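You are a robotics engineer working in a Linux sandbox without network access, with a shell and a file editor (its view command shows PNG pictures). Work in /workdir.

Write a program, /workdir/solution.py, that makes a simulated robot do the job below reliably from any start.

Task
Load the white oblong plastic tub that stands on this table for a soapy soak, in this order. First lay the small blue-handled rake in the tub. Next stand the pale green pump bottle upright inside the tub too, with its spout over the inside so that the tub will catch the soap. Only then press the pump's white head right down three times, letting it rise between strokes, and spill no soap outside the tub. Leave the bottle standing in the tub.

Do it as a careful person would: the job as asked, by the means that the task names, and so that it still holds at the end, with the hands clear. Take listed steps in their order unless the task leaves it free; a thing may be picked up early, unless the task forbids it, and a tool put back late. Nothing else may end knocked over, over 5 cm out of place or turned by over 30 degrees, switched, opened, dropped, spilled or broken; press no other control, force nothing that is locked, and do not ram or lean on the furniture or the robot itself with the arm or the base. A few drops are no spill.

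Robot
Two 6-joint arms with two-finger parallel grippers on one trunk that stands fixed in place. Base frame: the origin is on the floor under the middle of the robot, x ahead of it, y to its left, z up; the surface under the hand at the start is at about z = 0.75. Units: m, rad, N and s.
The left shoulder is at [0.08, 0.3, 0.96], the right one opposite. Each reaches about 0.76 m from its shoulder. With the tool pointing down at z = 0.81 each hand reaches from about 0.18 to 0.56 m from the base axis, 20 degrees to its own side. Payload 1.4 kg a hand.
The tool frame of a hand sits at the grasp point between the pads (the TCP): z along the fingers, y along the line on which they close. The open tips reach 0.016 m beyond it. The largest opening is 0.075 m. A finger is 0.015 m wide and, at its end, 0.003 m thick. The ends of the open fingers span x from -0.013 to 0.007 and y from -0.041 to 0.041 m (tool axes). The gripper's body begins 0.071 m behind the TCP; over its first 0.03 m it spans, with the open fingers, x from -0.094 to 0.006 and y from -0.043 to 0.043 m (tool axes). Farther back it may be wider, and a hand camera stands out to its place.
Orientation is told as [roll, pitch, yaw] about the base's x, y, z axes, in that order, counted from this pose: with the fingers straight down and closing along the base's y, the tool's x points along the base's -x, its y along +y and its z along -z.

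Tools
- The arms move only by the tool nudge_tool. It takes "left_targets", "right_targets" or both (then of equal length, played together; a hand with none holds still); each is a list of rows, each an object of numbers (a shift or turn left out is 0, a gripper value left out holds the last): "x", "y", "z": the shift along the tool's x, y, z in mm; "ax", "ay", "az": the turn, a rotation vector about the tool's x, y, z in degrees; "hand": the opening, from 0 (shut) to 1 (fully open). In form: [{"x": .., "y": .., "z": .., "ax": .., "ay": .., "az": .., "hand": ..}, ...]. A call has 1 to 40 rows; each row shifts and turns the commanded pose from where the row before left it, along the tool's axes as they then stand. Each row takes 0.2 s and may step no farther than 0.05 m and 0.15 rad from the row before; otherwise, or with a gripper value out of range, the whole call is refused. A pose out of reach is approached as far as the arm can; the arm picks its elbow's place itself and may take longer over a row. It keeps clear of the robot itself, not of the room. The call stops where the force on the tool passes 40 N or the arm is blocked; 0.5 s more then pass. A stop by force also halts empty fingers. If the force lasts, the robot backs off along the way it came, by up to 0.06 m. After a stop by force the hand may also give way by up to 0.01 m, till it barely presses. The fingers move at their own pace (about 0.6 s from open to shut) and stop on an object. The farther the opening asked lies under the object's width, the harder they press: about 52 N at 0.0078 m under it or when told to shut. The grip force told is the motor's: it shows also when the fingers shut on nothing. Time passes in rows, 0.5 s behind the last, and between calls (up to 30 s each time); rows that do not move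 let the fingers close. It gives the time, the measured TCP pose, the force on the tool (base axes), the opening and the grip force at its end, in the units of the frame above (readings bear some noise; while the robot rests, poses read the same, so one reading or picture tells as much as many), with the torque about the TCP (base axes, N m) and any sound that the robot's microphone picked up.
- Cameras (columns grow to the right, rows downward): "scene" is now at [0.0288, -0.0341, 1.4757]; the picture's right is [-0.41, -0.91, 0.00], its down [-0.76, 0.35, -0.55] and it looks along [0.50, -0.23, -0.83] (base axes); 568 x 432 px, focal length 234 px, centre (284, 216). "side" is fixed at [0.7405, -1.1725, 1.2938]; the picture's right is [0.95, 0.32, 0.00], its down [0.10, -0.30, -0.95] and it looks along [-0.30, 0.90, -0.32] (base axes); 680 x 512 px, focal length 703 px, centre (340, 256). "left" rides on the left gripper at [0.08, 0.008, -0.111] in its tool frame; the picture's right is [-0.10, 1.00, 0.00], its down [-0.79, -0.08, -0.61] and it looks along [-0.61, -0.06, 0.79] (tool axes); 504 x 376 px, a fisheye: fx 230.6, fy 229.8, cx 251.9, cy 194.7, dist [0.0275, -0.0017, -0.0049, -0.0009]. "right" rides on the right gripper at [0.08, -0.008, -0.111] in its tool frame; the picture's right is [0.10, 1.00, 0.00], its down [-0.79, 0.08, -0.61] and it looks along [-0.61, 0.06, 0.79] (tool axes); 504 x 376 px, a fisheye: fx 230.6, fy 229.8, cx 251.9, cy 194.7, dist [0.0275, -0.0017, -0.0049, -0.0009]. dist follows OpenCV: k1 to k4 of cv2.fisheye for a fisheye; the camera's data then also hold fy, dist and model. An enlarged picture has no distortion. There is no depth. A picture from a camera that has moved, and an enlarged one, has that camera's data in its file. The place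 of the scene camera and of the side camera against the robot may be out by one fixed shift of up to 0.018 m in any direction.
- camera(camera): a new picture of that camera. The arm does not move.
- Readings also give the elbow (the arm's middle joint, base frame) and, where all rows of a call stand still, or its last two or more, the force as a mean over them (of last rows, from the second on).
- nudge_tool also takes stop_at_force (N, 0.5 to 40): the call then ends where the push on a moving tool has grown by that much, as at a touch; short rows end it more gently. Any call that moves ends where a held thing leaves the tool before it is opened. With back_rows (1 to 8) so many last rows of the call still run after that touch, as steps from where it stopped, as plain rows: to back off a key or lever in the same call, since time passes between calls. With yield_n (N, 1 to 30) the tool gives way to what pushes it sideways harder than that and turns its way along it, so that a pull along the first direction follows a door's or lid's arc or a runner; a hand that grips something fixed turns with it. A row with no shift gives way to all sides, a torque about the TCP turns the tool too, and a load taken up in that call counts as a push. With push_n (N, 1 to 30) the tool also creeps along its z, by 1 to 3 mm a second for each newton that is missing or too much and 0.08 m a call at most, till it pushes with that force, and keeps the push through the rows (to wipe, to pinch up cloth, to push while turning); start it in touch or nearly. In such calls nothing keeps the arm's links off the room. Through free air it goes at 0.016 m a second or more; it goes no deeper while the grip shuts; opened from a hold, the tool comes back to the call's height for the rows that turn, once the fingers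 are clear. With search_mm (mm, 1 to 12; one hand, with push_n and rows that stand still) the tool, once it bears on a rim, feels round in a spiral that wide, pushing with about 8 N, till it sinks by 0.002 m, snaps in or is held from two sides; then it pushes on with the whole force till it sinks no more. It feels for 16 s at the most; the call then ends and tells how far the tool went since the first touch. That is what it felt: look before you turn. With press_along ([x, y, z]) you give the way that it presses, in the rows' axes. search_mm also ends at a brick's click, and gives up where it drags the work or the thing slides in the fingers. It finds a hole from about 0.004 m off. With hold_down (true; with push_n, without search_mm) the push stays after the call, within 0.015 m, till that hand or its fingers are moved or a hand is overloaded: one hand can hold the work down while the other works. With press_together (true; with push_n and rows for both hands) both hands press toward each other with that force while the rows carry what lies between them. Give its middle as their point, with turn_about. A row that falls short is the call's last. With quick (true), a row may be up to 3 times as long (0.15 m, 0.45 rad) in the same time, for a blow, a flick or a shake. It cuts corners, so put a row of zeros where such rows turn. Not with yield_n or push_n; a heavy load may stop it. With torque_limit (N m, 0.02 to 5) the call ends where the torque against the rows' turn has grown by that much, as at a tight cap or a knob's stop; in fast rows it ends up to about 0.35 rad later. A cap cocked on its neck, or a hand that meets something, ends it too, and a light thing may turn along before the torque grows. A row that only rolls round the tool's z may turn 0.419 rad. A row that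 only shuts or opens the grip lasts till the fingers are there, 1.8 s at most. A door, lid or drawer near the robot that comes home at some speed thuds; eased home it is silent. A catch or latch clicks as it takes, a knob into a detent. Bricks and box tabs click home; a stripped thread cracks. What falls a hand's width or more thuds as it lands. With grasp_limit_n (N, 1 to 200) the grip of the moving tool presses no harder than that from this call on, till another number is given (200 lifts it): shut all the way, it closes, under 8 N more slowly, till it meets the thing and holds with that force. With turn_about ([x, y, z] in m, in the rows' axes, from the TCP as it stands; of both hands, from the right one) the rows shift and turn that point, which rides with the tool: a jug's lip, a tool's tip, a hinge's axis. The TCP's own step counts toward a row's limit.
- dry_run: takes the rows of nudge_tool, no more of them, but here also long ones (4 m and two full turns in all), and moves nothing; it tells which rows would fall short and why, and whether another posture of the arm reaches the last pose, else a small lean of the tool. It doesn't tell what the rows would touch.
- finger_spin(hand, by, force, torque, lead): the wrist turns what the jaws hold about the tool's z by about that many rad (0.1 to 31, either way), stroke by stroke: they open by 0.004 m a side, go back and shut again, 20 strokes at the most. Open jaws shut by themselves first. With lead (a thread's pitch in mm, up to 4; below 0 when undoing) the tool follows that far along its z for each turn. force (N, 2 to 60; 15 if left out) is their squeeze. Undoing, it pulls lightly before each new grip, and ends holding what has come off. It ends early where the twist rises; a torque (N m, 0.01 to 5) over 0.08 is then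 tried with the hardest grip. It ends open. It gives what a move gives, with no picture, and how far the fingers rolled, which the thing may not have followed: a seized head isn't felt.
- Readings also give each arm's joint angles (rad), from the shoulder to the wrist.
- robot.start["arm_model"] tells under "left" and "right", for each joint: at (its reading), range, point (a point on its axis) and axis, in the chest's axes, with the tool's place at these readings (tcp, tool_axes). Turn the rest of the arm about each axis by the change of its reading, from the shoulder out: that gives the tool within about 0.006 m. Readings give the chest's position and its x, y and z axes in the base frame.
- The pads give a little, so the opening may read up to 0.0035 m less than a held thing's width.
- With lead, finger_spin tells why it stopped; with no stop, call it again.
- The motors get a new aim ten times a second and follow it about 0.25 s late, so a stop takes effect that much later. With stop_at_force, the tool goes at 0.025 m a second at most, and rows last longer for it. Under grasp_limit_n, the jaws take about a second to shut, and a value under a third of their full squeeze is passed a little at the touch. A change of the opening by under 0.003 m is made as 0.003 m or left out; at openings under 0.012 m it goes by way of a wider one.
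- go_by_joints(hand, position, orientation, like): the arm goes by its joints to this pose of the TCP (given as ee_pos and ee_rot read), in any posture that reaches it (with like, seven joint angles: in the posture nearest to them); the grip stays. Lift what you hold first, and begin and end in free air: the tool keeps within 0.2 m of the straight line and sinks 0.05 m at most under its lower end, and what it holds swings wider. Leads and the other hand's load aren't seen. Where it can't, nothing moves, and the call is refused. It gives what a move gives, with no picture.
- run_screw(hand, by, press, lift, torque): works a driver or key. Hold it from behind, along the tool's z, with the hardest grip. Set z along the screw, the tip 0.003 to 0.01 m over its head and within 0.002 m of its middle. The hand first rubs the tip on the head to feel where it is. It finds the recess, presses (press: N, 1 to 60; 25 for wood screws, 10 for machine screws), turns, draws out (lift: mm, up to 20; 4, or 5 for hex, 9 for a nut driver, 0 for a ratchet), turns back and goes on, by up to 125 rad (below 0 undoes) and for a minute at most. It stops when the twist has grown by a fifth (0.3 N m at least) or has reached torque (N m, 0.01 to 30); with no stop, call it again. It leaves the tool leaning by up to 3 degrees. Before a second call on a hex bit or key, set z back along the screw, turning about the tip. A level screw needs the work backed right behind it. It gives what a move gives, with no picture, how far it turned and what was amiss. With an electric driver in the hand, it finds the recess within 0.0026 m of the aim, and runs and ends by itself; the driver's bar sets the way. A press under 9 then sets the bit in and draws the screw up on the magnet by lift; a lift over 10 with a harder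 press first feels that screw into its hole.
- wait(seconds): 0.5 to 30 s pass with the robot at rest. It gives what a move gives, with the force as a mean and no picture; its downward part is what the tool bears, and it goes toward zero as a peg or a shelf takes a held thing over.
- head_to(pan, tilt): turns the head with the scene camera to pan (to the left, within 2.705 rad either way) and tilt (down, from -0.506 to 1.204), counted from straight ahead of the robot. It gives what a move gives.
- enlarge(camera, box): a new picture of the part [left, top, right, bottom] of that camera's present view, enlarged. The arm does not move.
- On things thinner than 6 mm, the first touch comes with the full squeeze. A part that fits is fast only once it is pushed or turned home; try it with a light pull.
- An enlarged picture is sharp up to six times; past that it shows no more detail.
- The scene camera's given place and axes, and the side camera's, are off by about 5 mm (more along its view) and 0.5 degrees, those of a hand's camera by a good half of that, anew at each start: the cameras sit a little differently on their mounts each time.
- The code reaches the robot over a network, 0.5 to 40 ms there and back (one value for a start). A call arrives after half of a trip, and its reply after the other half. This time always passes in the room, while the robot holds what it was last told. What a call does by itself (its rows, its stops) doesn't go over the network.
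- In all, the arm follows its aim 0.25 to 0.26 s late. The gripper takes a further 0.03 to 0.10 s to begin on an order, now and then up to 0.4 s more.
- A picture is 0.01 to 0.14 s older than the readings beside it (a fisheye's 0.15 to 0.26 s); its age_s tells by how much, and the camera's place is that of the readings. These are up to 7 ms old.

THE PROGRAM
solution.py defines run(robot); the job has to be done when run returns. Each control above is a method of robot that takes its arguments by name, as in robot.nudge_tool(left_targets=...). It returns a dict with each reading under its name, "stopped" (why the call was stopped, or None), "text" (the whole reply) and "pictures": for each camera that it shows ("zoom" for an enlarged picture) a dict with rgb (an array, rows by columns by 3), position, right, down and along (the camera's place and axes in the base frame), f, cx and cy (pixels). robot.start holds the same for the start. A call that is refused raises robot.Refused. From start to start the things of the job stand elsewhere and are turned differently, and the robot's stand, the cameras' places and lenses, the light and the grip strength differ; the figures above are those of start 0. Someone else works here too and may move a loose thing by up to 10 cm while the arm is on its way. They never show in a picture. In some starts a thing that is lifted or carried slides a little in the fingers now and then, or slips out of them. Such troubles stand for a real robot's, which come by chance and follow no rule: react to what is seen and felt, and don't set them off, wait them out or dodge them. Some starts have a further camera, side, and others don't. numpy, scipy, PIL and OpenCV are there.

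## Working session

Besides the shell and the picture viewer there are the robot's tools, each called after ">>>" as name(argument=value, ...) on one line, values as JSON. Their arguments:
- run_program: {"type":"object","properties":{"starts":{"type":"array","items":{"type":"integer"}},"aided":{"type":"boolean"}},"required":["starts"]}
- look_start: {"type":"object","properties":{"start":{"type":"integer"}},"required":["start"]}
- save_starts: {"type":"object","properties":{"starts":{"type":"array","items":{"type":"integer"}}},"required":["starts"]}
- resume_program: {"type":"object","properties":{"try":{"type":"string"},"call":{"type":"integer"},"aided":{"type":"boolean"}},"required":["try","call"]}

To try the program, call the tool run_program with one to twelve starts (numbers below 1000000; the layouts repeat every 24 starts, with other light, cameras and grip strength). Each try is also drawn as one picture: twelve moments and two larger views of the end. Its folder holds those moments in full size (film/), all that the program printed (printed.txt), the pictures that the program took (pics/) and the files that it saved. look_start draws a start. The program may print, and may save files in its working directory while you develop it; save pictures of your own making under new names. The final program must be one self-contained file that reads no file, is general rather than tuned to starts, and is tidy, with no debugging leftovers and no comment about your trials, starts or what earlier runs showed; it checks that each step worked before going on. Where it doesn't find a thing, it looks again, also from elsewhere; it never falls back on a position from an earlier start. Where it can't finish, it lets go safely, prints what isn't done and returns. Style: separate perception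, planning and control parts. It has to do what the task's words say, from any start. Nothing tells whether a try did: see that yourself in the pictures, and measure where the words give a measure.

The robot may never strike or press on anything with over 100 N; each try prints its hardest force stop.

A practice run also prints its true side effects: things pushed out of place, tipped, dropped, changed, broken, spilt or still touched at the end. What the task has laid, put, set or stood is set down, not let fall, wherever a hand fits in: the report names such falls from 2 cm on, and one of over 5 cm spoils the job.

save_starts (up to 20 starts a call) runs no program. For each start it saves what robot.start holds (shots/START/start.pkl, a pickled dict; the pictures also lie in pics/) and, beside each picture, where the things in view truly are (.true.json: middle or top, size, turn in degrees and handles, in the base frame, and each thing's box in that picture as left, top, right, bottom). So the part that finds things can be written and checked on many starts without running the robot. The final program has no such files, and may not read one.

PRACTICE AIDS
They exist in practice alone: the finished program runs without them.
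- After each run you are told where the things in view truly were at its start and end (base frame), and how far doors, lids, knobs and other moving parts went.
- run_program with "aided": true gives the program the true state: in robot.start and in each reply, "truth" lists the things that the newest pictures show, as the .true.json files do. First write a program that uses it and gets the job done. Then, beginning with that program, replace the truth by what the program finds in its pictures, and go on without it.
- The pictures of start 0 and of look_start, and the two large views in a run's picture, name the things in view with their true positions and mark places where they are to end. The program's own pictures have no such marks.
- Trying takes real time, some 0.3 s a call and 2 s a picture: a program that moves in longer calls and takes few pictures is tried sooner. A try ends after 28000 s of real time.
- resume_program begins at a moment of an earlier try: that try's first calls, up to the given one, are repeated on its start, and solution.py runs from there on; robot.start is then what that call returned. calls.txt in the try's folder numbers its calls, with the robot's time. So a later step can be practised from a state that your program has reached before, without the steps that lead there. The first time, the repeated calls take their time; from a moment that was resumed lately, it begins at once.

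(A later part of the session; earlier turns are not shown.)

```bash
cd /workdir && cat src/c_planning.py; cat src/z_debug.py build.py nt.sh an.py
```

```text
# ======================================================================================
# Planning
# ======================================================================================

SHAPES = {"tub": Tub, "rake": Rake, "bottle": Bottle}
HAND_OVER_COST = 2.0
LIFT = 0.04
OVER_RIM = Tub.HEIGHT + 0.025


def shortfall(value, least, enough):
    """A cost: 0 where the value is enough, 1 at the least that will do, and infinite below."""
    return np.where(value < least, np.inf, np.clip((enough - value) / (enough - least), 0, 1) ** 2)


def margins(arm, tool):
    """The spare reach, the room to the joints' limits, and the distance from the shoulder."""
    spare, angles, _, _ = arm.solve(tool)
    room = np.minimum(angles - Arm.LIMITS[:, 0], Arm.LIMITS[:, 1] - angles).min(-1)
    return spare, room, np.linalg.norm((tool.pos - arm.base)[..., :2], axis=-1)


def strain(arm, tool):
    spare, room, radius = margins(arm, tool)
    return shortfall(spare, 0.008, 0.045) + shortfall(room, 0.06, 0.3) + shortfall(radius, 0.2, 0.25)


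class Obstacles:
    """The things of a scene, but for those that are left out, and the robot's beam."""

    def __init__(self, scene, *left_out):
        self.bodies = [(SHAPES[name], pose) for name, pose in scene.items() if name not in left_out]
        self.bodies.append((Beam, Pose()))

    def clearance(self, poses, probes):
        """For each pose, the least distance from the balls that it carries to an obstacle."""
        points = poses.place(probes[:, :3])
        radii = np.broadcast_to(probes[:, 3], points.shape[:-1])
        distance = np.full(radii.shape, 0.05)
        for shape, pose in self.bodies:
            low = points[..., 2] - radii < pose.pos[2] + shape.HEIGHT + 0.05
            if shape is Beam:
                low &= points[..., 0] < 0.25
            distance[low] = np.minimum(distance[low],
                                       shape.distance(pose.local(points[low])) - radii[low])
        return distance.min(-1)


@dataclass
class Handling:
    """How a thing is gripped. Grasps are tool poses in its frame; backs lead away from them."""
    name: str
    width: float
    opening: float
    release: float
    weight: float
    grasps: Pose
    backs: np.ndarray
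    costs: np.ndarray

    @property
    def shape(self):
        return SHAPES[self.name]


def rake_handling():
    """Across the middle of the handle, from straight above."""
    heading, lean = grid([0, np.pi], np.radians([-20, -10, 0, 10, 20, 30]))
    rot = tool_turn(heading, lean)
    tips = (rot @ np.insert(Hand.BLADE[:2], 1, 0, axis=1).T)[:, 2].min(1)
    grasps = Pose(np.multiply.outer(0.0015 - tips, UP) - Hand.TIP * rot[:, :, 2] * [1, 1, 0], rot)
    return Handling("rake", 2 * Rake.HALF[1], 0.05, 0.036, 0.2, grasps,
                    np.tile(0.085 * UP, (len(lean), 1)), np.square(lean / 0.42))


def bottle_handling():
    """By the collar, with the spout running out between the fingers."""
    heading, lean = grid(np.radians([-10, 0, 10, 150, 160, 170, 180, 190, 200, 210]),
                         np.radians([0, 10, 20, 28, 35]))
    grasps = Pose(0.129 * UP, tool_turn(heading, lean)) @ Pose([0.005, 0.0, 0.0])

    def clearance(gap, distance):
        probes = Hand.probes(gap)
        return (distance(grasps.place(probes[:, :3])) - probes[:, 3]).min(-1)

    costs = (shortfall(clearance(Hand.OPENING, Bottle.distance), 0.001, 0.005) / 2
             + shortfall(clearance(2 * Bottle.NECK, Bottle.spout_distance), -0.001, 0.006)
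             + np.square(lean / 0.7) + 2 * np.square(np.sin(heading)))
    keep = np.isfinite(costs)
    return Handling("bottle", 2 * Bottle.NECK, Hand.OPENING, 0.065, 3.0, grasps[keep],
                    -0.08 * grasps.rot[keep, :, 2], costs[keep])


def grasp_cost(arm, handling, grasp, back, places, lifts, gap, obstacles):
    """What it costs to take the thing from each place, or to leave it there, in this grasp."""
    tool, standoff = places @ grasp, places @ grasp.shifted(back)
    cost = np.maximum.reduce([strain(arm, pose) for pose in
                              (tool, standoff, tool.shifted(np.multiply.outer(lifts, UP)))])
    within = np.isfinite(cost)
    probes = Hand.probes(gap)
    tallest = max(shape.HEIGHT for shape, _ in obstacles.bodies[:-1])
    probes = probes[(grasp.place(probes[:, :3])[:, 2] < tallest + 0.02) | (probes[:, 3] > 0)]
    clearance = np.minimum(obstacles.clearance(tool[within], probes),
                           obstacles.clearance(standoff[within], probes))
    cost[within] += 2 * shortfall(clearance, 0.004, 0.02)
    return cost


def press_poses(arm, bottles):
    """For each bottle, tool poses that put the lowest corner of the fingertips on the pump."""
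    tops = (bottles @ Pose(Bottle.TOP * UP)).pos
    bearing = np.arctan2(*(tops - arm.base)[:, 1::-1].T)
    leans = np.radians([11, 16, 22, 30, 38])
    rot = tool_turn(bearing[:, None], leans)
    tools = Pose(tops[:, None], rot) @ Pose([-Hand.BLADE[0, 0], 0.0, -Hand.TIP])
    cost = np.maximum(strain(arm, tools), strain(arm, tools.shifted(0.03 * UP)))
    return tools, cost + np.square((leans - leans[0]) / 0.3)


def room_in_tub(shape, local):
    return -box_distance(local.place(shape.FOOTPRINT)[..., :2], Tub.FLOOR_HALF, 0.012).max(-1)


def nozzle_inside(local):
    return Tub.inside(local.place(Bottle.NOZZLE[None]))[..., 0]


def tub_places(shape, tub):
    """Places on the tub's floor, with their costs."""
    x, y, yaw = grid(np.linspace(-0.096, 0.096, 17), np.linspace(-0.04, 0.04, 7),
                     np.radians(np.arange(0, 360, 12)))
    local = Pose.level(x, y, Tub.FLOOR, yaw)
    cost = shortfall(room_in_tub(shape, local), 0.008, 0.02)
    if shape is Bottle:
        cost += 2 * shortfall(nozzle_inside(local), 0.032, 0.06)
    keep = np.isfinite(cost)
    return tub @ local[keep], cost[keep]


def table_places(handling, scene, table):
    """Bare places on the table, at which a thing may change hands or grasps, with their costs."""
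    x, y, yaw = grid(np.arange(0.27, 0.5, 0.025), np.arange(-0.3, 0.31, 0.03),
                     np.radians(np.arange(0, 360, 20)))
    places = Pose.level(x, y, TABLE_Z, yaw)
    cost = shortfall(table.room_at(places.place(handling.shape.FOOTPRINT)).min(-1), 0.008, 0.05)
    clearance = Obstacles(scene, handling.name).clearance(places, at_height(handling.shape.PROBES, 0))
    cost += shortfall(clearance, 0.015, 0.05)
    keep = np.isfinite(cost) & (Tub.inside(scene["tub"].local(places.pos)) < 0)
    return places[keep], cost[keep]


def apart_cost(rakes, bottles):
    """For each pair of places (rake, bottle), the cost of their nearness."""
    points = rakes.place(Rake.FOOTPRINT)
    gaps = [box_distance(bottles[k].local(points)[..., :2], Bottle.HALF[:2], Bottle.CORNER).min(-1)
            for k in range(len(bottles))]
    return shortfall(np.reshape(gaps, (len(bottles), len(rakes))).T, 0.008, 0.025)


def bottle_goals(scene, arms):
    places, cost = tub_places(Bottle, scene["tub"])
    return places, cost + np.min([press_poses(arm, places)[1].min(-1) for arm in arms], 0)


def goals_for(name, scene, arms):
    """Where in the tub the thing may go. The rake leaves the bottle a good place."""
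    bottles, bottle_cost = bottle_goals(scene, arms)
    if name == "bottle":
        return bottles, bottle_cost + apart_cost(scene["rake"][None], bottles)[0]
    rakes, rake_cost = tub_places(Rake, scene["tub"])
    if lies_in(scene["tub"], scene["bottle"].pos):
        return rakes, rake_cost + apart_cost(rakes, scene["bottle"][None])[:, 0]
    handling, obstacles = bottle_handling(), Obstacles(scene, "rake", "bottle")
    bottle_cost += np.min([
        cost + grasp_cost(arm, handling, handling.grasps[k], handling.backs[k], bottles, OVER_RIM,
                          handling.release, obstacles)
        for arm in arms for k, cost in enumerate(handling.costs)], 0)
    good = np.argsort(bottle_cost)[:240:3]
    return rakes, rake_cost + (apart_cost(rakes, bottles[good]) + bottle_cost[good]).min(1)


class Transfer:
    """The cheapest way of a thing into the tub, if need be by way of places on the table."""

    def __init__(self, handling, scene, table, arms):
        self.handling, self.arms = handling, arms
        self.obstacles = Obstacles(scene, handling.name)
        goals, goal_cost = goals_for(handling.name, scene, arms)
        keep = np.isfinite(goal_cost)
        stops, stop_cost = table_places(handling, scene, table)
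        self.places = Pose.joined(goals[keep], stops)
        on_table = np.arange(len(self.places)) >= keep.sum()
        self.lifts = np.where(on_table, LIFT, OVER_RIM)
        costs = self._grasp_costs(self.places, self.lifts, handling.release)
        self.remaining = np.concatenate([goal_cost[keep], np.full(len(stops), np.inf)])
        for _ in range(2):
            onward = (costs + self.remaining).min(-1, keepdims=True, initial=np.inf)
            self.remaining[on_table] = (HAND_OVER_COST + stop_cost
                                        + (costs[..., on_table] + onward).min((0, 1)))
        self.onward = (costs + self.remaining).min(-1, initial=np.inf)

    def _grasp_costs(self, places, lifts, gap):
        handling = self.handling
        return np.array([[cost / 2 + grasp_cost(arm, handling, handling.grasps[k], handling.backs[k],
                                                places, lifts, gap, self.obstacles)
                          for k, cost in enumerate(handling.costs)] for arm in self.arms])

    def best_grasp(self, thing, gap):
        """The cost, the arm's number and the grasp's number."""
        cost = self._grasp_costs(thing[None], LIFT, gap)[..., 0] + self.onward
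        arm, grasp = np.unravel_index(cost.argmin(), cost.shape)
        return cost[arm, grasp], arm, grasp

    def best_places(self, arm, grasp, back):
        """For a thing that is held, the places and the lifts over them, from the best one on."""
        cost = self.remaining + grasp_cost(arm, self.handling, grasp, back, self.places, self.lifts,
                                           self.handling.release, self.obstacles)
        order = np.argsort(cost)[:np.isfinite(cost).sum()]
        return self.places[order], self.lifts[order]


def route(arm, start, end, probes, obstacles):
    """Tool poses from start to end: up, round the shoulder, and down. None if there is no way."""
    first, last = arm.polar(start), arm.polar(end)
    rise, pull_first, pull_last = grid([0.0, 0.03, 0.06, 0.1, 0.15], *[[0.0, 0.04, 0.09, 0.16]] * 2)
    corners = np.tile([first, first, last, last], (len(rise), 1, 1))
    corners[:, 1:3, 2] = max(first[2], last[2]) + rise[:, None]
    corners[:, 1:3, 1] -= np.stack([pull_first, pull_last], -1)
    ways = arm.from_polar(np.concatenate([np.linspace(corners[:, k], corners[:, k + 1], count, axis=1)
                                          for k, count in enumerate((9, 26, 9))], 1))
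    length = ways[:, 1:].distance(ways[:, :-1]).sum(1)
    cost = 3 * length
    for value, least, enough in zip(margins(arm, ways), (0.004, 0.03, 0.19), (0.02, 0.15, 0.24)):
        at_ends = np.minimum(value[:, 0], value[:, -1])
        cost += shortfall(value.min(1), np.minimum(least, at_ends - least / 2), enough) / 2
    within = np.isfinite(cost)
    if not within.any():
        return None
    ways, cost = ways[within], cost[within]
    clearance = obstacles.clearance(ways, probes)
    wanted = np.minimum.reduce([np.full(clearance.shape, 0.04),
                                clearance[:, :1] + 0.15 * ways.distance(start),
                                clearance[:, -1:] + 0.15 * ways.distance(end)])
    cost += 60 * (wanted - clearance).max(1)
    cost[(clearance < np.minimum(wanted / 2, wanted - 0.003)).any(1)] = np.inf
    return ways[cost.argmin()] if np.isfinite(cost.min()) else None


def first_leg(way, longest):
    """The part of a way up to the next look, which comes at the latest shortly before its end."""
    gone = np.concatenate([[0], np.cumsum(way[1:].distance(way[:-1]))])
    if gone[-1] < 0.18:
        return way
    return way[:np.searchsorted(gone, min(longest, gone[-1] - 0.11)) + 1]


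def aside(arm, thing, grasp):
    """Tool poses that hold a thing over the arm's own end of the table."""
    tool = Pose([*thing.pos[:2], TABLE_Z + OVER_RIM], thing.rot) @ grasp
    values = np.tile(arm.polar(tool), (4, 1))
    values[:, 0], values[:, 1] = 0.5 * arm.sign, [0.40, 0.37, 0.43, 0.34]
    return arm.from_polar(values)


def lookouts(arm):
    """Tool poses from which the hand's camera sees the table from above."""
    return arm.from_polar(np.array([[bearing * arm.sign, 0.37, 0.97, 0.0, 0.0, -0.15, 0.0]
                                    for bearing in (0.1, -0.35, -0.75)]))
import pickle, time
_LOG = []; _TXT = open("notes.txt", "w"); _NOW = [0.0, 0]
def show(p):
    return f"({p.pos[0]:.4f},{p.pos[1]:.4f},{p.pos[2]:.4f} y{np.degrees(p.yaw):.1f} t{np.degrees(p.tilt):.1f})"
def note(*a):
    print(f"[{_NOW[1]} {_NOW[0]:.1f}]", *a, file=_TXT, flush=True)
def trace(_, control, arguments, reply):
    _NOW[0] = reply.get("time_s", _NOW[0]); _NOW[1] += 1
    _LOG.append(dict(kind="call", n=_NOW[1], control=control, arguments=arguments, reply={k: v for k, v in reply.items() if k != "pictures"}))
    if reply.get("stopped"): note("STOPPED", reply["stopped"], reply["text"][:400])
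    if "sound" in reply.get("text", "").lower() or "heard" in reply.get("text", "").lower(): note("SOUND", [l for l in reply["text"].split("\n") if "sound" in l.lower() or "heard" in l.lower()])
    for t in reply.get("truth") or []:
        if t["name"] in ("brush-cleaning rake", "refill pump bottle", "soaking tub") and "centre" in t and control == "camera":
            note("      truth", t["name"][-6:], t["centre"], t.get("yaw"), t.get("tilt"), t.get("foot_top_z"))
        if t["name"] == "refill bottle's pump" and control == "camera" and abs(t.get("now", 0)) > 0.0005:
            note("      truth pump", t.get("now"))
def keep(tag, view, fit):
    v = {k: x for k, x in vars(view).items() if k not in ("rgb", "grey", "usable", "pose")}
    _LOG.append(dict(kind="fit", n=_NOW[1], tag=tag, view=v, cam=(np.array(view.pose.pos), np.array(view.pose.rot)), rgb=np.clip(view.rgb, 0, 255).astype(np.uint8), usable=view.usable > 0,
                     pose=None if fit is None else (np.array(fit.pose.pos), np.array(fit.pose.rot)), edges=None if fit is None else vars(fit.edges)))
def dump():
    pickle.dump(_LOG, open("log.pkl", "wb"))
import glob,sys
final=len(sys.argv)>1 and sys.argv[1]=='final'
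s=''.join(open(f).read() for f in sorted(glob.glob('/workdir/src/[a-e]_*.py')))
if final: s=''.join(l for l in s.splitlines(True) if '#DBG' not in l)
else: s+='\n\n'+open('/workdir/src/z_debug.py').read()
compile(s,'solution.py','exec')
open('/workdir/solution.py','w').write(s);print(len(s.splitlines()),'lines')
#!/bin/bash
# compact notes: truth lines only when changed; $3 = extra regex to drop
awk -v drop="${3:-    other}" '/truth/{k=$4 $5; v=$0; sub(/^[^]]*\] +/,"",v); if(last[k]==v) next; last[k]=v} /  error/{next} $0~drop{next} {gsub(/np.int64|np.float64|array/,""); gsub(/  +/," "); print}' "$1/notes.txt" | cut -c1-${2:-190}
import sys,glob,re,pickle,os,numpy as np
for d in sorted(sum([glob.glob(f'runs/{a}*') for a in sys.argv[1:]],[]),key=lambda d:(d[:8],int(d.split('start')[1]))):
    N=open(d+'/notes.txt').read().replace('np.float64','').replace('np.int64','').split('\n')
    t=lambda l:l[:l.index(']')+1]
    plans=[l.split()[3][0]+'LR'[int(l.split()[5])]+str(round(180-float(l.split(' t')[-1][:-1]))) for l in N if '] plan' in l]
    loc=[l for l in N if '] look' in l]; bad=[t(l) for l in loc if 'False' in l]
    ref={}
    for l in N:
        m=re.search(r'refit (\w+) \(.*?\) ([\d.]+) (\d+)',l)
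        if m: ref[m[1][0]]=min(ref.get(m[1][0],9),float(m[2]))
    held=[(float(m[1]),[float(x) for x in m[2].split(',')]) for l in N for m in [re.search(r"held \('.*?', \(([\d.]+)\), \d+, array\(\[(.*?)\]",l)] if m]
    ways=[(m[1][0],float(m[2]),float(m[3])) for l in N for m in [re.search(r'way (\w+) .*\[([\d.]+), ([\d.]+)\]',l)] if m]
    pr=[[float(x) for x in re.search(r'press \S+ \[(.*?)\]',l)[1].split()] for l in N if '] press' in l]
    print(d[5:],' '.join(plans),'| unloc',len(bad),'/',len(loc),'| minshare',ref,'held',min([h[0] for h in held],default=None),'maxshift',max([round(np.linalg.norm(h[1][:3])) for h in held],default=None),
      '| press',len(pr),(np.round(np.mean(pr,0)).tolist() if pr else ''),'pump',[l.split()[-1] for l in N if 'truth pump' in l],'| sought',sum('sought' in l for l in N),'resync',sum('resync' in l for l in N),'t',t(N[-2]))
    for l in N:
        if any(k in l for k in('UPSET','STOPPED','SOUND','held None','search')) or ('missing' in l and 'missing []' not in l): print('     ',re.sub(r'survey \{.*\}','',l)[:150].replace('\n',' '))
```

```bash
cd /workdir && cat src/b_perception.py
```

```text
# ======================================================================================
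# Perception
# ======================================================================================

class View:
    """A white-balanced picture and its camera, pinhole or fisheye."""

    def __init__(self, picture):
        u, _, vt = np.linalg.svd(np.array([picture[k] for k in ("right", "down", "along")]).T)
        self.pose = Pose(picture["position"], u @ vt)
        self.focal = np.array([picture["f"], picture.get("fy", picture["f"])])
        self.centre = np.array([picture["cx"], picture["cy"]]) - 0.5
        self.fisheye = np.array(picture["dist"]) if picture.get("model") == "fisheye" else None
        rgb = cv2.GaussianBlur(np.asarray(picture["rgb"], np.float32), (0, 0), 0.8) + 1
        lit = rgb.mean(2) > 25
        if lit.any():
            rgb /= np.median((rgb / rgb[..., 1:2])[lit], 0)
        self.rgb, self.grey = rgb, rgb.mean(2)
        self.usable = np.ones(self.grey.shape, np.float32)
        if self.fisheye is not None:
            rows, columns = np.indices(self.grey.shape)
            out = np.hypot(columns - self.centre[0], rows - self.centre[1]) / self.focal[0]
            self.usable[out > 1.06] = 0

    def seen_from(self, pose):
        view = copy.copy(self)
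        view.pose = pose
        return view

    def without(self, *bodies):
        """The view with what lies behind these convex bodies marked as unusable."""
        view = copy.copy(self)
        view.usable = self.usable.copy()
        for corners in bodies:
            view.hide(corners, 4)
        return view

    def _distorted(self, angle):
        return angle * np.polyval([*self.fisheye[::-1], 1.0], angle ** 2)

    def project(self, points):
        local = (points - self.pose.pos) @ self.pose.rot
        if self.fisheye is None:
            return local[..., :2] / np.maximum(local[..., 2:], 1e-6) * self.focal + self.centre
        out = np.maximum(np.linalg.norm(local[..., :2], axis=-1), 1e-9)
        angle = np.minimum(np.arctan2(out, local[..., 2]), 1.45)
        return local[..., :2] * (self._distorted(angle) / out)[..., None] * self.focal + self.centre

    def rays(self, pixels):
        flat = (np.asarray(pixels, float) - self.centre) / self.focal
        out = np.maximum(np.linalg.norm(flat, axis=-1, keepdims=True), 1e-9)
        if self.fisheye is None:
            angle = np.arctan(out)
        else:
            angle = out
            for _ in range(5):
                angle = angle * out / self._distorted(angle)
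        return np.concatenate([flat / out * np.sin(angle), np.cos(angle)], -1) @ self.pose.rot.T

    def on_level(self, pixels, z):
        """Where the rays through these pixels meet the height z."""
        rays = self.rays(pixels)
        return self.pose.pos + rays * (z - self.pose.pos[2]) / np.minimum(rays[..., 2:], -1e-3)

    def pixel_size(self, point):
        return np.linalg.norm(point - self.pose.pos, axis=-1) / self.focal[0]

    def sample(self, points, *images):
        """The images' values at a two-dimensional array of points, and where they are usable."""
        pixels = np.clip(self.project(points), -9, 9999).astype(np.float32)
        values = [cv2.remap(image, pixels[..., 0], pixels[..., 1], cv2.INTER_LINEAR)
                  for image in (*images, self.usable)]
        return *values[:-1], values[-1] > 0.99

    def hide(self, corners, margin):
        """Marks what lies behind a convex body as unusable."""
        share = np.linspace(0, 1, 5)[:, None, None, None]
        points = (share * corners[:, None] + (1 - share) * corners).reshape(-1, 3)
        hull = cv2.convexHull(np.round(self.project(points)).astype(np.int32))
        cv2.fillConvexPoly(self.usable, hull, 0)
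        cv2.polylines(self.usable, [hull], True, 0, 2 * margin)

    def hide_hand(self, tool, gap):
        for sign in (-1, 1):
            for profile in (Hand.BLADE, Hand.TAIL):
                self.hide(tool.place(Hand.finger(profile, sign, gap)), 6)
        self.hide(tool.place(Hand.palm(gap) - 0.004 * UP), 3)
        self.hide(tool.place(rings((0.04, -0.07), (0.04, -0.16)) + [-0.044, 0, 0]), 3)


def solve_twist(jacobian, misses, scale, pull, sigma):
    """Robust least squares for a shift and a turn, which priors (pull, sigma) hold back."""
    free = np.flatnonzero(sigma)
    twist = np.zeros(6)
    prior = np.diag(1 / np.square(sigma[free]))
    for width in scale * np.array([4.0, 2.0, 1.5, 1.0, 1.0]):
        weight = 1 / (1 + np.square((misses - jacobian @ twist) / width))
        weighted = jacobian[:, free].T * weight / (3 * scale) ** 2
        twist[free] = np.linalg.solve(weighted @ jacobian[:, free] + prior,
                                      weighted @ misses + prior @ pull[free])
    return twist


def twisted(pose, twist):
    return pose @ Pose(twist[:3], turn(twist[3:]))


def twist_between(start, end):
    step = start.inverse() @ end
    return np.concatenate([step.pos, turn_vector(step.rot)])


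def peak_offset(before, at, after):
    return np.clip(0.5 * (before - after) / np.minimum(before - 2 * at + after, -1e-9), -0.5, 0.5)


class TableMap:
    """The table top's marbling, seen from above, in which a hand camera can locate itself."""
    CELL = 0.0015
    PATCH = 12

    def __init__(self, views):
        xs, ys = np.arange(0.15, 0.68, self.CELL), np.arange(-0.62, 0.62, self.CELL)
        self.points = np.stack(np.broadcast_arrays(xs[:, None], ys, TABLE_Z), -1)
        self.grey = np.zeros(self.points.shape[:2], np.float32)
        self.marbling = np.zeros_like(self.grey)
        self.tint = np.ones_like(self.grey)
        for view in views:
            grey, marbling, seen = self._from_above(view)
            inner = cv2.erode(seen.astype(np.uint8), np.ones((9, 9))) > 0
            tint, _ = view.sample(self.points, np.ptp(view.rgb, axis=2) / view.grey)
            self.grey[inner], self.marbling[inner] = grey[inner], marbling[inner]
            self.tint[inner] = tint[inner]
        self.room = self._bare_room()

    def _bare_room(self):
        """For each cell, the distance to the table's front edge or to anything but marble."""
        veins = np.abs(np.gradient(cv2.GaussianBlur(self.marbling, (0, 0), 1.5), axis=1))
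        veins = np.percentile(veins[:, 200:700], 40, axis=1)
        front = np.cumsum(0.5 * np.percentile(veins, 70) - veins)[:200].argmax() + 2
        grey, tint = (cv2.GaussianBlur(image, (0, 0), 2) for image in (self.grey, self.tint))
        bare = (tint < 0.16) & (grey < 1.7 * np.median(grey[front:front + 130, 200:700]))
        bare[:front] = False
        return self.CELL * cv2.distanceTransform(bare.astype(np.uint8), cv2.DIST_L2, 5)

    def room_at(self, points):
        cells = np.round((points - self.points[0, 0])[..., :2] / self.CELL).astype(int)
        return self.room[tuple(np.moveaxis(np.clip(cells, 0, np.array(self.room.shape) - 1), -1, 0))]

    def _from_above(self, view):
        grey, seen = view.sample(self.points, view.grey)
        weight = seen.astype(np.float32)
        log = np.log(grey + 5) * weight

        def smooth(sigma):
            return (cv2.GaussianBlur(log, (0, 0), sigma)
                    / (cv2.GaussianBlur(weight, (0, 0), sigma) + 1e-3))

        return grey, (smooth(0.9) - smooth(6.0)) * weight, seen

    def _matches(self, view, search):
        """Pairs of table points: where the view puts a patch, and where the map has it."""
        _, marbling, seen = self._from_above(view)
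        half, reach = self.PATCH, self.PATCH + int(search / self.CELL)
        seen &= view.pixel_size(self.points) * view.focal[0] < 0.5
        whole = cv2.erode(seen.astype(np.uint8), np.ones((2 * half + 1,) * 2), borderValue=0)
        pairs = []
        for i, j in np.argwhere(whole[::11, ::11]) * 11:
            patch = marbling[i - half:i + half + 1, j - half:j + half + 1]
            if np.abs(patch).max() > 0.45 or patch.std() < 0.022:
                continue
            top, left = max(0, i - reach), max(0, j - reach)
            likeness = cv2.matchTemplate(self.marbling[top:i + reach + 1, left:j + reach + 1],
                                         patch, cv2.TM_CCOEFF_NORMED)
            a, b = np.unravel_index(likeness.argmax(), likeness.shape)
            if likeness[a, b] > 0.65 and 0 < a < len(likeness) - 1 and 0 < b < len(likeness.T) - 1:
                shift = [top + half + a - i + peak_offset(*likeness[a - 1:a + 2, b]),
                         left + half + b - j + peak_offset(*likeness[a, b - 1:b + 2]), 0]
                pairs.append([self.points[i, j], self.points[i, j] + self.CELL * np.array(shift)])
        return np.reshape(pairs, (-1, 2, 3))

    def locate(self, view, doubt):
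        """The camera's true pose, or None. doubt is how far the view's pose may be out."""
        guess, sigma = view.pose, np.repeat([doubt, 0.03], 3)
        for search in (doubt + 0.025, 0.012, 0.005):
            pairs = self._matches(view, search)
            if len(pairs) < 12:
                return None
            pixels, points = view.project(pairs[:, 0]), pairs[:, 1]
            if search > 0.02:
                view = view.seen_from(view.pose.shifted(commonest(points - pairs[:, 0], 0.008)))
            for scale in (3.0, 1.0, 0.5) if search > 0.02 else (0.5,):
                now = view.project(points)
                jacobian = np.stack([(view.seen_from(twisted(view.pose, 1e-5 * step))
                                      .project(points) - now).ravel() / 1e-5
                                     for step in np.eye(6)], 1)
                twist = solve_twist(jacobian, (pixels - now).ravel(), scale,
                                    twist_between(view.pose, guess), sigma)
                view = view.seen_from(twisted(view.pose, twist))
        agree = np.linalg.norm(view.project(points) - pixels, axis=1) < 1.0
        self.debug = (agree.sum(), len(agree))  #DBG
        if agree.sum() < max(16, 0.5 * len(agree)) or view.pose.angle(guess) > 0.2:
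            return None
        return view.pose


def commonest(values, width):
    near = np.linalg.norm(values[:, None] - values, axis=-1) < width
    return values[near[near.sum(1).argmax()]].mean(0)


def silhouette(view, points, spacing):
    """Points on the outline of a convex body, and their outward normals across the rays."""
    axis = unit(points.mean(0) - view.pose.pos)
    first = unit(np.cross(axis, view.pose.rot[:, 1]))
    rays = points - view.pose.pos
    flat = rays @ np.stack([first, np.cross(axis, first)], 1) / (rays @ axis)[:, None]
    flat *= np.mean(rays @ axis)
    hull = cv2.convexHull((1000 * flat).astype(np.float32), returnPoints=False)[:, 0]
    outline, along = resample(points[hull], spacing, flat[hull])
    normals = unit(np.cross(outline - view.pose.pos, along))
    return outline, normals * np.sign(np.sum(normals * (outline - points.mean(0)), 1))[:, None]


def ray_clearance(view, points, pose, distance, reach):
    """The least distance to a body on the rays through the points, within reach towards the eye."""
    steps = np.linspace(0.02, 1, 50)[:, None, None] * reach
    return distance(pose.local(points + steps * unit(view.pose.pos - points))).min(0)


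def cross_sections(view, points, normals, reach, *images):
    """The images along the normals, in half-pixel steps."""
    step = view.pixel_size(points.mean(0)) / 2
    count = int(reach / step) + 7
    offsets = step * np.arange(-count, count + 1)
    *values, usable = view.sample(points[:, None] + offsets[:, None] * normals[:, None], *images)
    return offsets, usable, *values


def best_edges(offsets, strength, reach):
    """In each row the offset of the strongest near edge, and whether there is one."""
    peaks = (strength >= np.roll(strength, 1, 1)) & (strength >= np.roll(strength, -1, 1))
    score = peaks * strength * np.maximum(1 - 0.6 * np.square(offsets / reach), 0)
    score[:, :6] = score[:, -6:] = 0
    rows, best = np.arange(len(score)), np.clip(score.argmax(1), 1, len(offsets) - 2)
    fine = peak_offset(*(strength[rows, best + k] for k in (-1, 0, 1)))
    return offsets[best] + fine * (offsets[1] - offsets[0]), score[rows, best] > 0, best


def across(values, by):
    """Each sample's inner neighbour and outer neighbour."""
    return np.roll(values, by, 1), np.roll(values, -by, 1)


@dataclass
class Edges:
    """Outline points of a thing and how far along their normals the picture shows them."""
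    points: np.ndarray
    normals: np.ndarray
    offsets: np.ndarray
    found: np.ndarray
    pixel: np.ndarray

    @property
    def matched(self):
        return self.found & (np.abs(self.offsets) < np.maximum(1.5 * self.pixel, 0.0012))


@dataclass
class Colour:
    """A hue, as the ranges of log(green / red) and log(blue / green)."""
    green_red: tuple
    blue_green: tuple
    channel: int

    def mask(self, view):
        red, green, blue = np.moveaxis(np.log(cv2.GaussianBlur(view.rgb, (0, 0), 0.8) + 1), 2, 0)
        return ((green - red > self.green_red[0]) & (green - red < self.green_red[1])
                & (blue - green > self.blue_green[0]) & (blue - green < self.blue_green[1])
                & (view.grey > 12) & (view.usable > 0))

    def blobs(self, view):
        """The pixels of each patch of this colour, the largest first."""
        mask = cv2.morphologyEx(self.mask(view).astype(np.uint8), cv2.MORPH_OPEN, np.ones((3, 3)))
        _, labels, stats, _ = cv2.connectedComponentsWithStats(mask)
        order = np.argsort(-stats[1:, cv2.CC_STAT_AREA])[:6] + 1
        return [np.argwhere(labels == k)[:, ::-1] for k in order]

    def edges(self, view, points, normals, reach):
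        """Where this colour ends along the normals."""
        chroma = view.rgb[..., self.channel] - view.rgb[..., 0]
        offsets, usable, chroma, grey = cross_sections(view, points, normals, reach, chroma,
                                                       view.grey)
        inner, outer = across(chroma / np.maximum(grey, 8), 5)
        ends = (inner > 0.6 * self.green_red[0] + 0.03) & (outer < 0.6 * inner)
        ends &= np.logical_and(*across(usable, 4))
        fall = np.subtract(*across(chroma, 2))
        offset, found, best = best_edges(offsets, np.maximum(fall, 0), reach)
        masked, masked_found, _ = best_edges(offsets, np.maximum(fall, 0) * ends, reach)
        plain = found & ends[np.arange(len(best)), best]
        seen = usable[:, len(offsets) // 2]
        return Edges(points[seen], normals[seen], np.where(plain, offset, masked)[seen],
                     (plain | masked_found)[seen], view.pixel_size(points[seen]))


PALE_GREEN = Colour((0.15, 0.48), (-0.21, 0.02), 1)
BLUE = Colour((0.26, 0.80), (0.11, 0.37), 2)
GREEN_GLOW = 0.045  # Up to this height the tub takes on the colour of a bottle that stands in it.
NO_EDGES = Edges(np.zeros((0, 3)), np.zeros((0, 3)), np.zeros(0), np.zeros(0, bool), np.zeros(0))


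def lies_in(tub, point):
    return tub is not None and Tub.inside(tub.local(point[None]))[0] > 0


def clear_of_tub(view, points, tub):
    if tub is None:
        return np.ones(len(points), bool)
    return ray_clearance(view, points, tub, Tub.distance, 0.15) > 0.001


def rake_edges(view, pose, reach, tub=None):
    points, normals = silhouette(view, pose.place(Rake.BODY), 0.002)
    keep = clear_of_tub(view, points, tub)
    return BLUE.edges(view, points[keep], normals[keep], reach) if keep.any() else NO_EDGES


def bottle_edges(view, pose, reach, tub=None):
    """The green body's outline, against the room and against the white collar and head."""
    points, normals = silhouette(view, pose.place(Bottle.BODY), 0.003)

    def pump_distance(local):
        return np.minimum(Bottle.neck_distance(local), Bottle.spout_distance(local))

    keep = ray_clearance(view, points, pose, pump_distance, 0.15) > 0.002
    keep &= clear_of_tub(view, points, tub)
    if lies_in(tub, pose.pos):
        keep &= points[:, 2] > tub.pos[2] + GREEN_GLOW
    parts = [(points[keep], normals[keep])]
    for part in (Bottle.COLLAR, Bottle.HEAD):
        points, normals = silhouette(view, pose.place(part), 0.002)
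        beside = points + 0.003 * normals
        keep = ray_clearance(view, beside, pose, Bottle.body_distance, -0.15) < -0.001
        for way in (-0.1, 0.1):
            keep &= ray_clearance(view, beside, pose, pump_distance, way) > 0.001
        parts.append((points[keep], -normals[keep]))
    return PALE_GREEN.edges(view, *(np.concatenate(p) for p in zip(*parts)), reach)


def tub_edges(view, pose, reach, tub=None):
    """The rim is a bright line: grey falls off outside of it and inside of it."""
    flat, outward = rounded_outline(Tub.HALF - Tub.WALL / 2, Tub.CORNER - Tub.WALL / 2, 0.005)
    points = pose.place(at_height(flat, Tub.HEIGHT))
    outward = at_height(outward, 0.0) @ pose.rot.T
    normals = unit(np.cross(points - view.pose.pos, np.cross(pose.rot[:, 2], outward)))
    slant = np.sum(normals * outward, 1)
    normals *= np.sign(slant)[:, None]
    offsets, usable, grey = cross_sections(view, points, normals, reach, view.grey)
    fall = np.subtract(*across(grey, 2))
    rows = np.arange(len(points))
    bright = np.maximum(*across(grey, 3))
    clear = np.logical_and(*across(usable, 4)) & (np.abs(fall) > 0.025 * bright + 1)
    clear &= bright > 0.45 * np.percentile(view.grey, 95)
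    offset, found, best = best_edges(offsets, np.sqrt(np.abs(fall)) * clear, reach)
    pixel = view.pixel_size(points)
    offset -= np.sign(fall[rows, best]) * np.maximum(Tub.WALL / 2 * np.abs(slant), 0.6 * pixel)
    seen = usable[:, len(offsets) // 2]
    return Edges(points[seen], normals[seen], offset[seen], found[seen], pixel[seen])


# How far a thing may be from the guess: along and about its own axes.
RESTING = np.array([0.03, 0.03, 0.0, 0.0, 0.0, 0.5])
LEVEL = np.array([0.03, 0.03, 0.02, 0.0, 0.0, 0.5])
HELD = np.array([0.02, 0.005, 0.01, 0.03, 0.2, 0.1])


@dataclass
class Fit:
    pose: Pose
    edges: Edges

    @property
    def share(self):
        """How much of the outline that should show does show."""
        return self.edges.matched.sum() / max(len(self.edges.points), 25)

    @property
    def support(self):
        """The outline points that speak for the pose, less those that speak against it."""
        return np.sum(np.where(self.edges.matched, 1.0, -0.7))


def fit_outline(edges_of, views, guess, sigma=RESTING, tub=None,
                reaches=(0.012, 0.008, 0.005, 0.003)):
    """Moves a thing's model till its outline lies on the edges in the views."""
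    def gather(pose, reach):
        parts = [edges_of(view, pose, reach, tub) for view in views]
        return Edges(*(np.concatenate(f) for f in zip(*(vars(p).values() for p in parts))))

    pose = guess
    for reach in reaches:
        edges = gather(pose, reach)
        normals = edges.normals @ pose.rot
        jacobian = np.hstack([normals, np.cross(pose.local(edges.points), normals)])
        pixel = np.maximum(edges.pixel, 0.0005)
        twist = solve_twist((jacobian / pixel[:, None])[edges.found],
                            (edges.offsets / pixel)[edges.found], max(0.6, 200 * reach),
                            twist_between(pose, guess), sigma)
        pose = twisted(pose, twist)
    return Fit(pose, gather(pose, reaches[-1]))


def on_table(point):
    return 0.15 < point[0] < 0.75 and abs(point[1]) < 0.62


def floor_under(point, tub):
    """The height of the table, or of the tub's floor."""
    return TABLE_Z + (Tub.FLOOR if lies_in(tub, point) else 0.0)


def blob_area(view, blob, z):
    middle = view.on_level(blob.mean(0), z)
    return middle, len(blob) * view.pixel_size(middle) ** 2


def best_fit(fits, least):
    fits = [fit for fit in fits if fit is not None and fit.share >= least]
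    return max(fits, key=lambda fit: fit.share, default=None)


def find_rake(view, tub=None):
    """The blue handle, wherever it lies flat. Which end has the tines is left open."""
    fits = []
    for blob in BLUE.blobs(view):
        middle, area = blob_area(view, blob, TABLE_Z + Rake.HALF[2])
        if on_table(middle) and 2e-4 < area < 5e-3:
            flat = view.on_level(blob, TABLE_Z + Rake.HALF[2])[:, :2]
            long_axis = np.linalg.eigh(np.cov(flat.T))[1][:, 1]
            guess = Pose.level(*flat.mean(0), floor_under(middle, tub),
                               np.arctan2(long_axis[1], long_axis[0]))
            fits.append(fit_outline(rake_edges, [view], guess, tub=tub))
    return best_fit(fits, 0.5)


def find_bottle(view, tub=None):
    """The bottle, wherever it stands. Which broad side has the spout is left open."""
    fits = []
    for blob in PALE_GREEN.blobs(view):
        middle, area = blob_area(view, blob, TABLE_Z + Bottle.HALF[2])
        if on_table(middle) and 1e-3 < area < 3e-2:
            for yaw in np.arange(4) * np.pi / 4:
                guess = Pose.level(*middle[:2], floor_under(middle, tub), yaw)
                fits.append(fit_outline(bottle_edges, [view], guess, tub=tub,
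                                        reaches=(0.025, 0.015, 0.01, 0.006, 0.004, 0.003)))
    return best_fit(fits, 0.5)


def fit_tub(views, guess, sigma=RESTING):
    """Some of the tub's sides fit where it is not, so shifted guesses are tried against a poor fit."""
    first = fit_outline(tub_edges, views, guess, sigma)
    if first.share > 0.85:
        return first
    shifts = [(sign * x, 0, 0) for x in (0.02, 0.04, 0.06, 0.08, 0.1) for sign in (-1, 1)]
    shifts += [(0, sign * y, 0) for y in (0.02, 0.04, 0.06) for sign in (-1, 1)]
    best = max((fit_outline(tub_edges, views, first.pose @ Pose(shift), sigma) for shift in shifts),
               key=lambda fit: fit.support)
    return best if best.support > first.support + 6 else first


def find_tub(views, sigma=RESTING):
    """The tub: the place and turn at which a bright area has an edge along all four sides."""
    cell, size, middle = 0.003, 360, np.array([0.45, 0.0])
    half = np.round(Tub.HALF / cell).astype(int)
    along, aside = (np.indices((size, size)) - size // 2) * cell
    local = np.stack([along, aside, np.zeros_like(along)], -1)
    greys = [cv2.GaussianBlur(view.grey, (0, 0), 0.7) for view in views]
    places = []
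    for yaw in np.radians(np.arange(0, 180, 3)):
        frame = Pose.level(*middle, TABLE_Z + Tub.HEIGHT, yaw)
        edge, bright = np.zeros((2, size, size), np.float32), np.zeros((size, size), np.float32)
        for view, grey in zip(views, greys):
            grey, seen = view.sample(frame.place(local), grey)
            seen = cv2.erode(seen.astype(np.uint8), np.ones((5, 5))) > 0
            slopes = np.abs(np.gradient(np.log(grey + 5)))
            edge = np.maximum(edge, seen * np.clip((slopes - slopes[::-1]) / 0.035, 0, 1))
            bright = np.maximum(bright, seen * np.clip(grey / white_level(view) * 4 - 1.6, 0, 1))
        ends = cv2.blur(cv2.dilate(edge[0], np.ones((3, 1))), (2 * half[1] - 10, 1))
        flanks = cv2.blur(cv2.dilate(edge[1], np.ones((1, 3))), (1, 2 * half[0] - 10))
        sides = [np.roll(ends, k * half[0], 0) for k in (-1, 1)]
        sides += [np.roll(flanks, k * half[1], 1) for k in (-1, 1)]
        score = np.prod(np.add(sides, 0.15), 0) * cv2.blur(bright, tuple(2 * half[::-1])) ** 3
        at = np.unravel_index(score.argmax(), score.shape)
        places.append((score[at], Pose.level(*frame.place(local[at])[0, :2], TABLE_Z, yaw)))
    places.sort(key=lambda place: -place[0])
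    fit = best_fit([fit_outline(tub_edges, views, guess, sigma)
                    for _, guess in places[:4] if on_table(guess.pos)], 0.3)
    return fit and best_fit([fit_tub(views, fit.pose, sigma)], 0.6)


def white_level(view):
    return np.percentile(view.grey, 95)


def half_turned(pose):
    return pose @ Pose(rot=yaw_turn(np.pi))


def tines_evidence(view, pose):
    """How clearly the picture shows thin wires where this pose of the rake has its tines."""
    x, share = np.meshgrid(np.linspace(Rake.HALF[0] + 0.006, Rake.TINES_END - 0.004, 24),
                           np.linspace(-1, 1, 40), indexing="ij")
    fan = np.stack([x, share * Rake.half_width(x), np.full_like(x, 0.009)], -1)
    log = np.log(view.grey + 5)
    values, _ = view.sample(pose.place(fan), log - cv2.GaussianBlur(log, (0, 0), 1.6))
    return np.median(cv2.blur(values, (1, 5)).std(1))


def spout_evidence(view, pose):
    """How clearly the picture shows two edges where this pose of the bottle has its spout."""
    a, b = pose.place(Bottle.SPOUT)
    points = a + np.linspace(0.35, 0.95, 16)[:, None] * (b - a)
    normals = unit(np.cross(points - view.pose.pos, b - a))
    offsets, _, grey = cross_sections(view, points, normals, 0.008, np.log(view.grey + 5))
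    slope = np.abs(np.median(np.subtract(*across(grey, 2)), 0))
    return sum(np.sqrt(slope[np.abs(offsets - k * Bottle.SPOUT_RADIUS) < 0.0025].max())
               for k in (-1, 1))


EDGES = {"tub": tub_edges, "rake": rake_edges, "bottle": bottle_edges}
FINDERS = {"tub": lambda view, tub: find_tub([view]), "rake": find_rake, "bottle": find_bottle}
EVIDENCE = {"rake": tines_evidence, "bottle": spout_evidence}


def right_way_round(name, view, pose):
    """The pose or its half turn, whichever the picture bears out."""
    note("    way", name, show(pose), [round(float(EVIDENCE[name](view, p)), 3) for p in (pose, half_turned(pose))])  #DBG
    return max(pose, half_turned(pose), key=lambda candidate: EVIDENCE[name](view, candidate))


def same_way_round(pose, known):
    """The pose or its half turn, whichever is nearer to the known one."""
    return min(pose, half_turned(pose), key=known.angle)


def fit_held(name, view, expected, tub):
    """A thing in the fingers, where it is expected or slid down from there."""
    fits = []
    for slide in (0.0, 0.012, 0.024, 0.036, 0.048):
        fits.append(fit_outline(EDGES[name], [view], expected.shifted(-slide * UP), HELD, tub))
        if fits[-1].share > 0.8:
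            break
    return best_fit(fits, 0.5)
```

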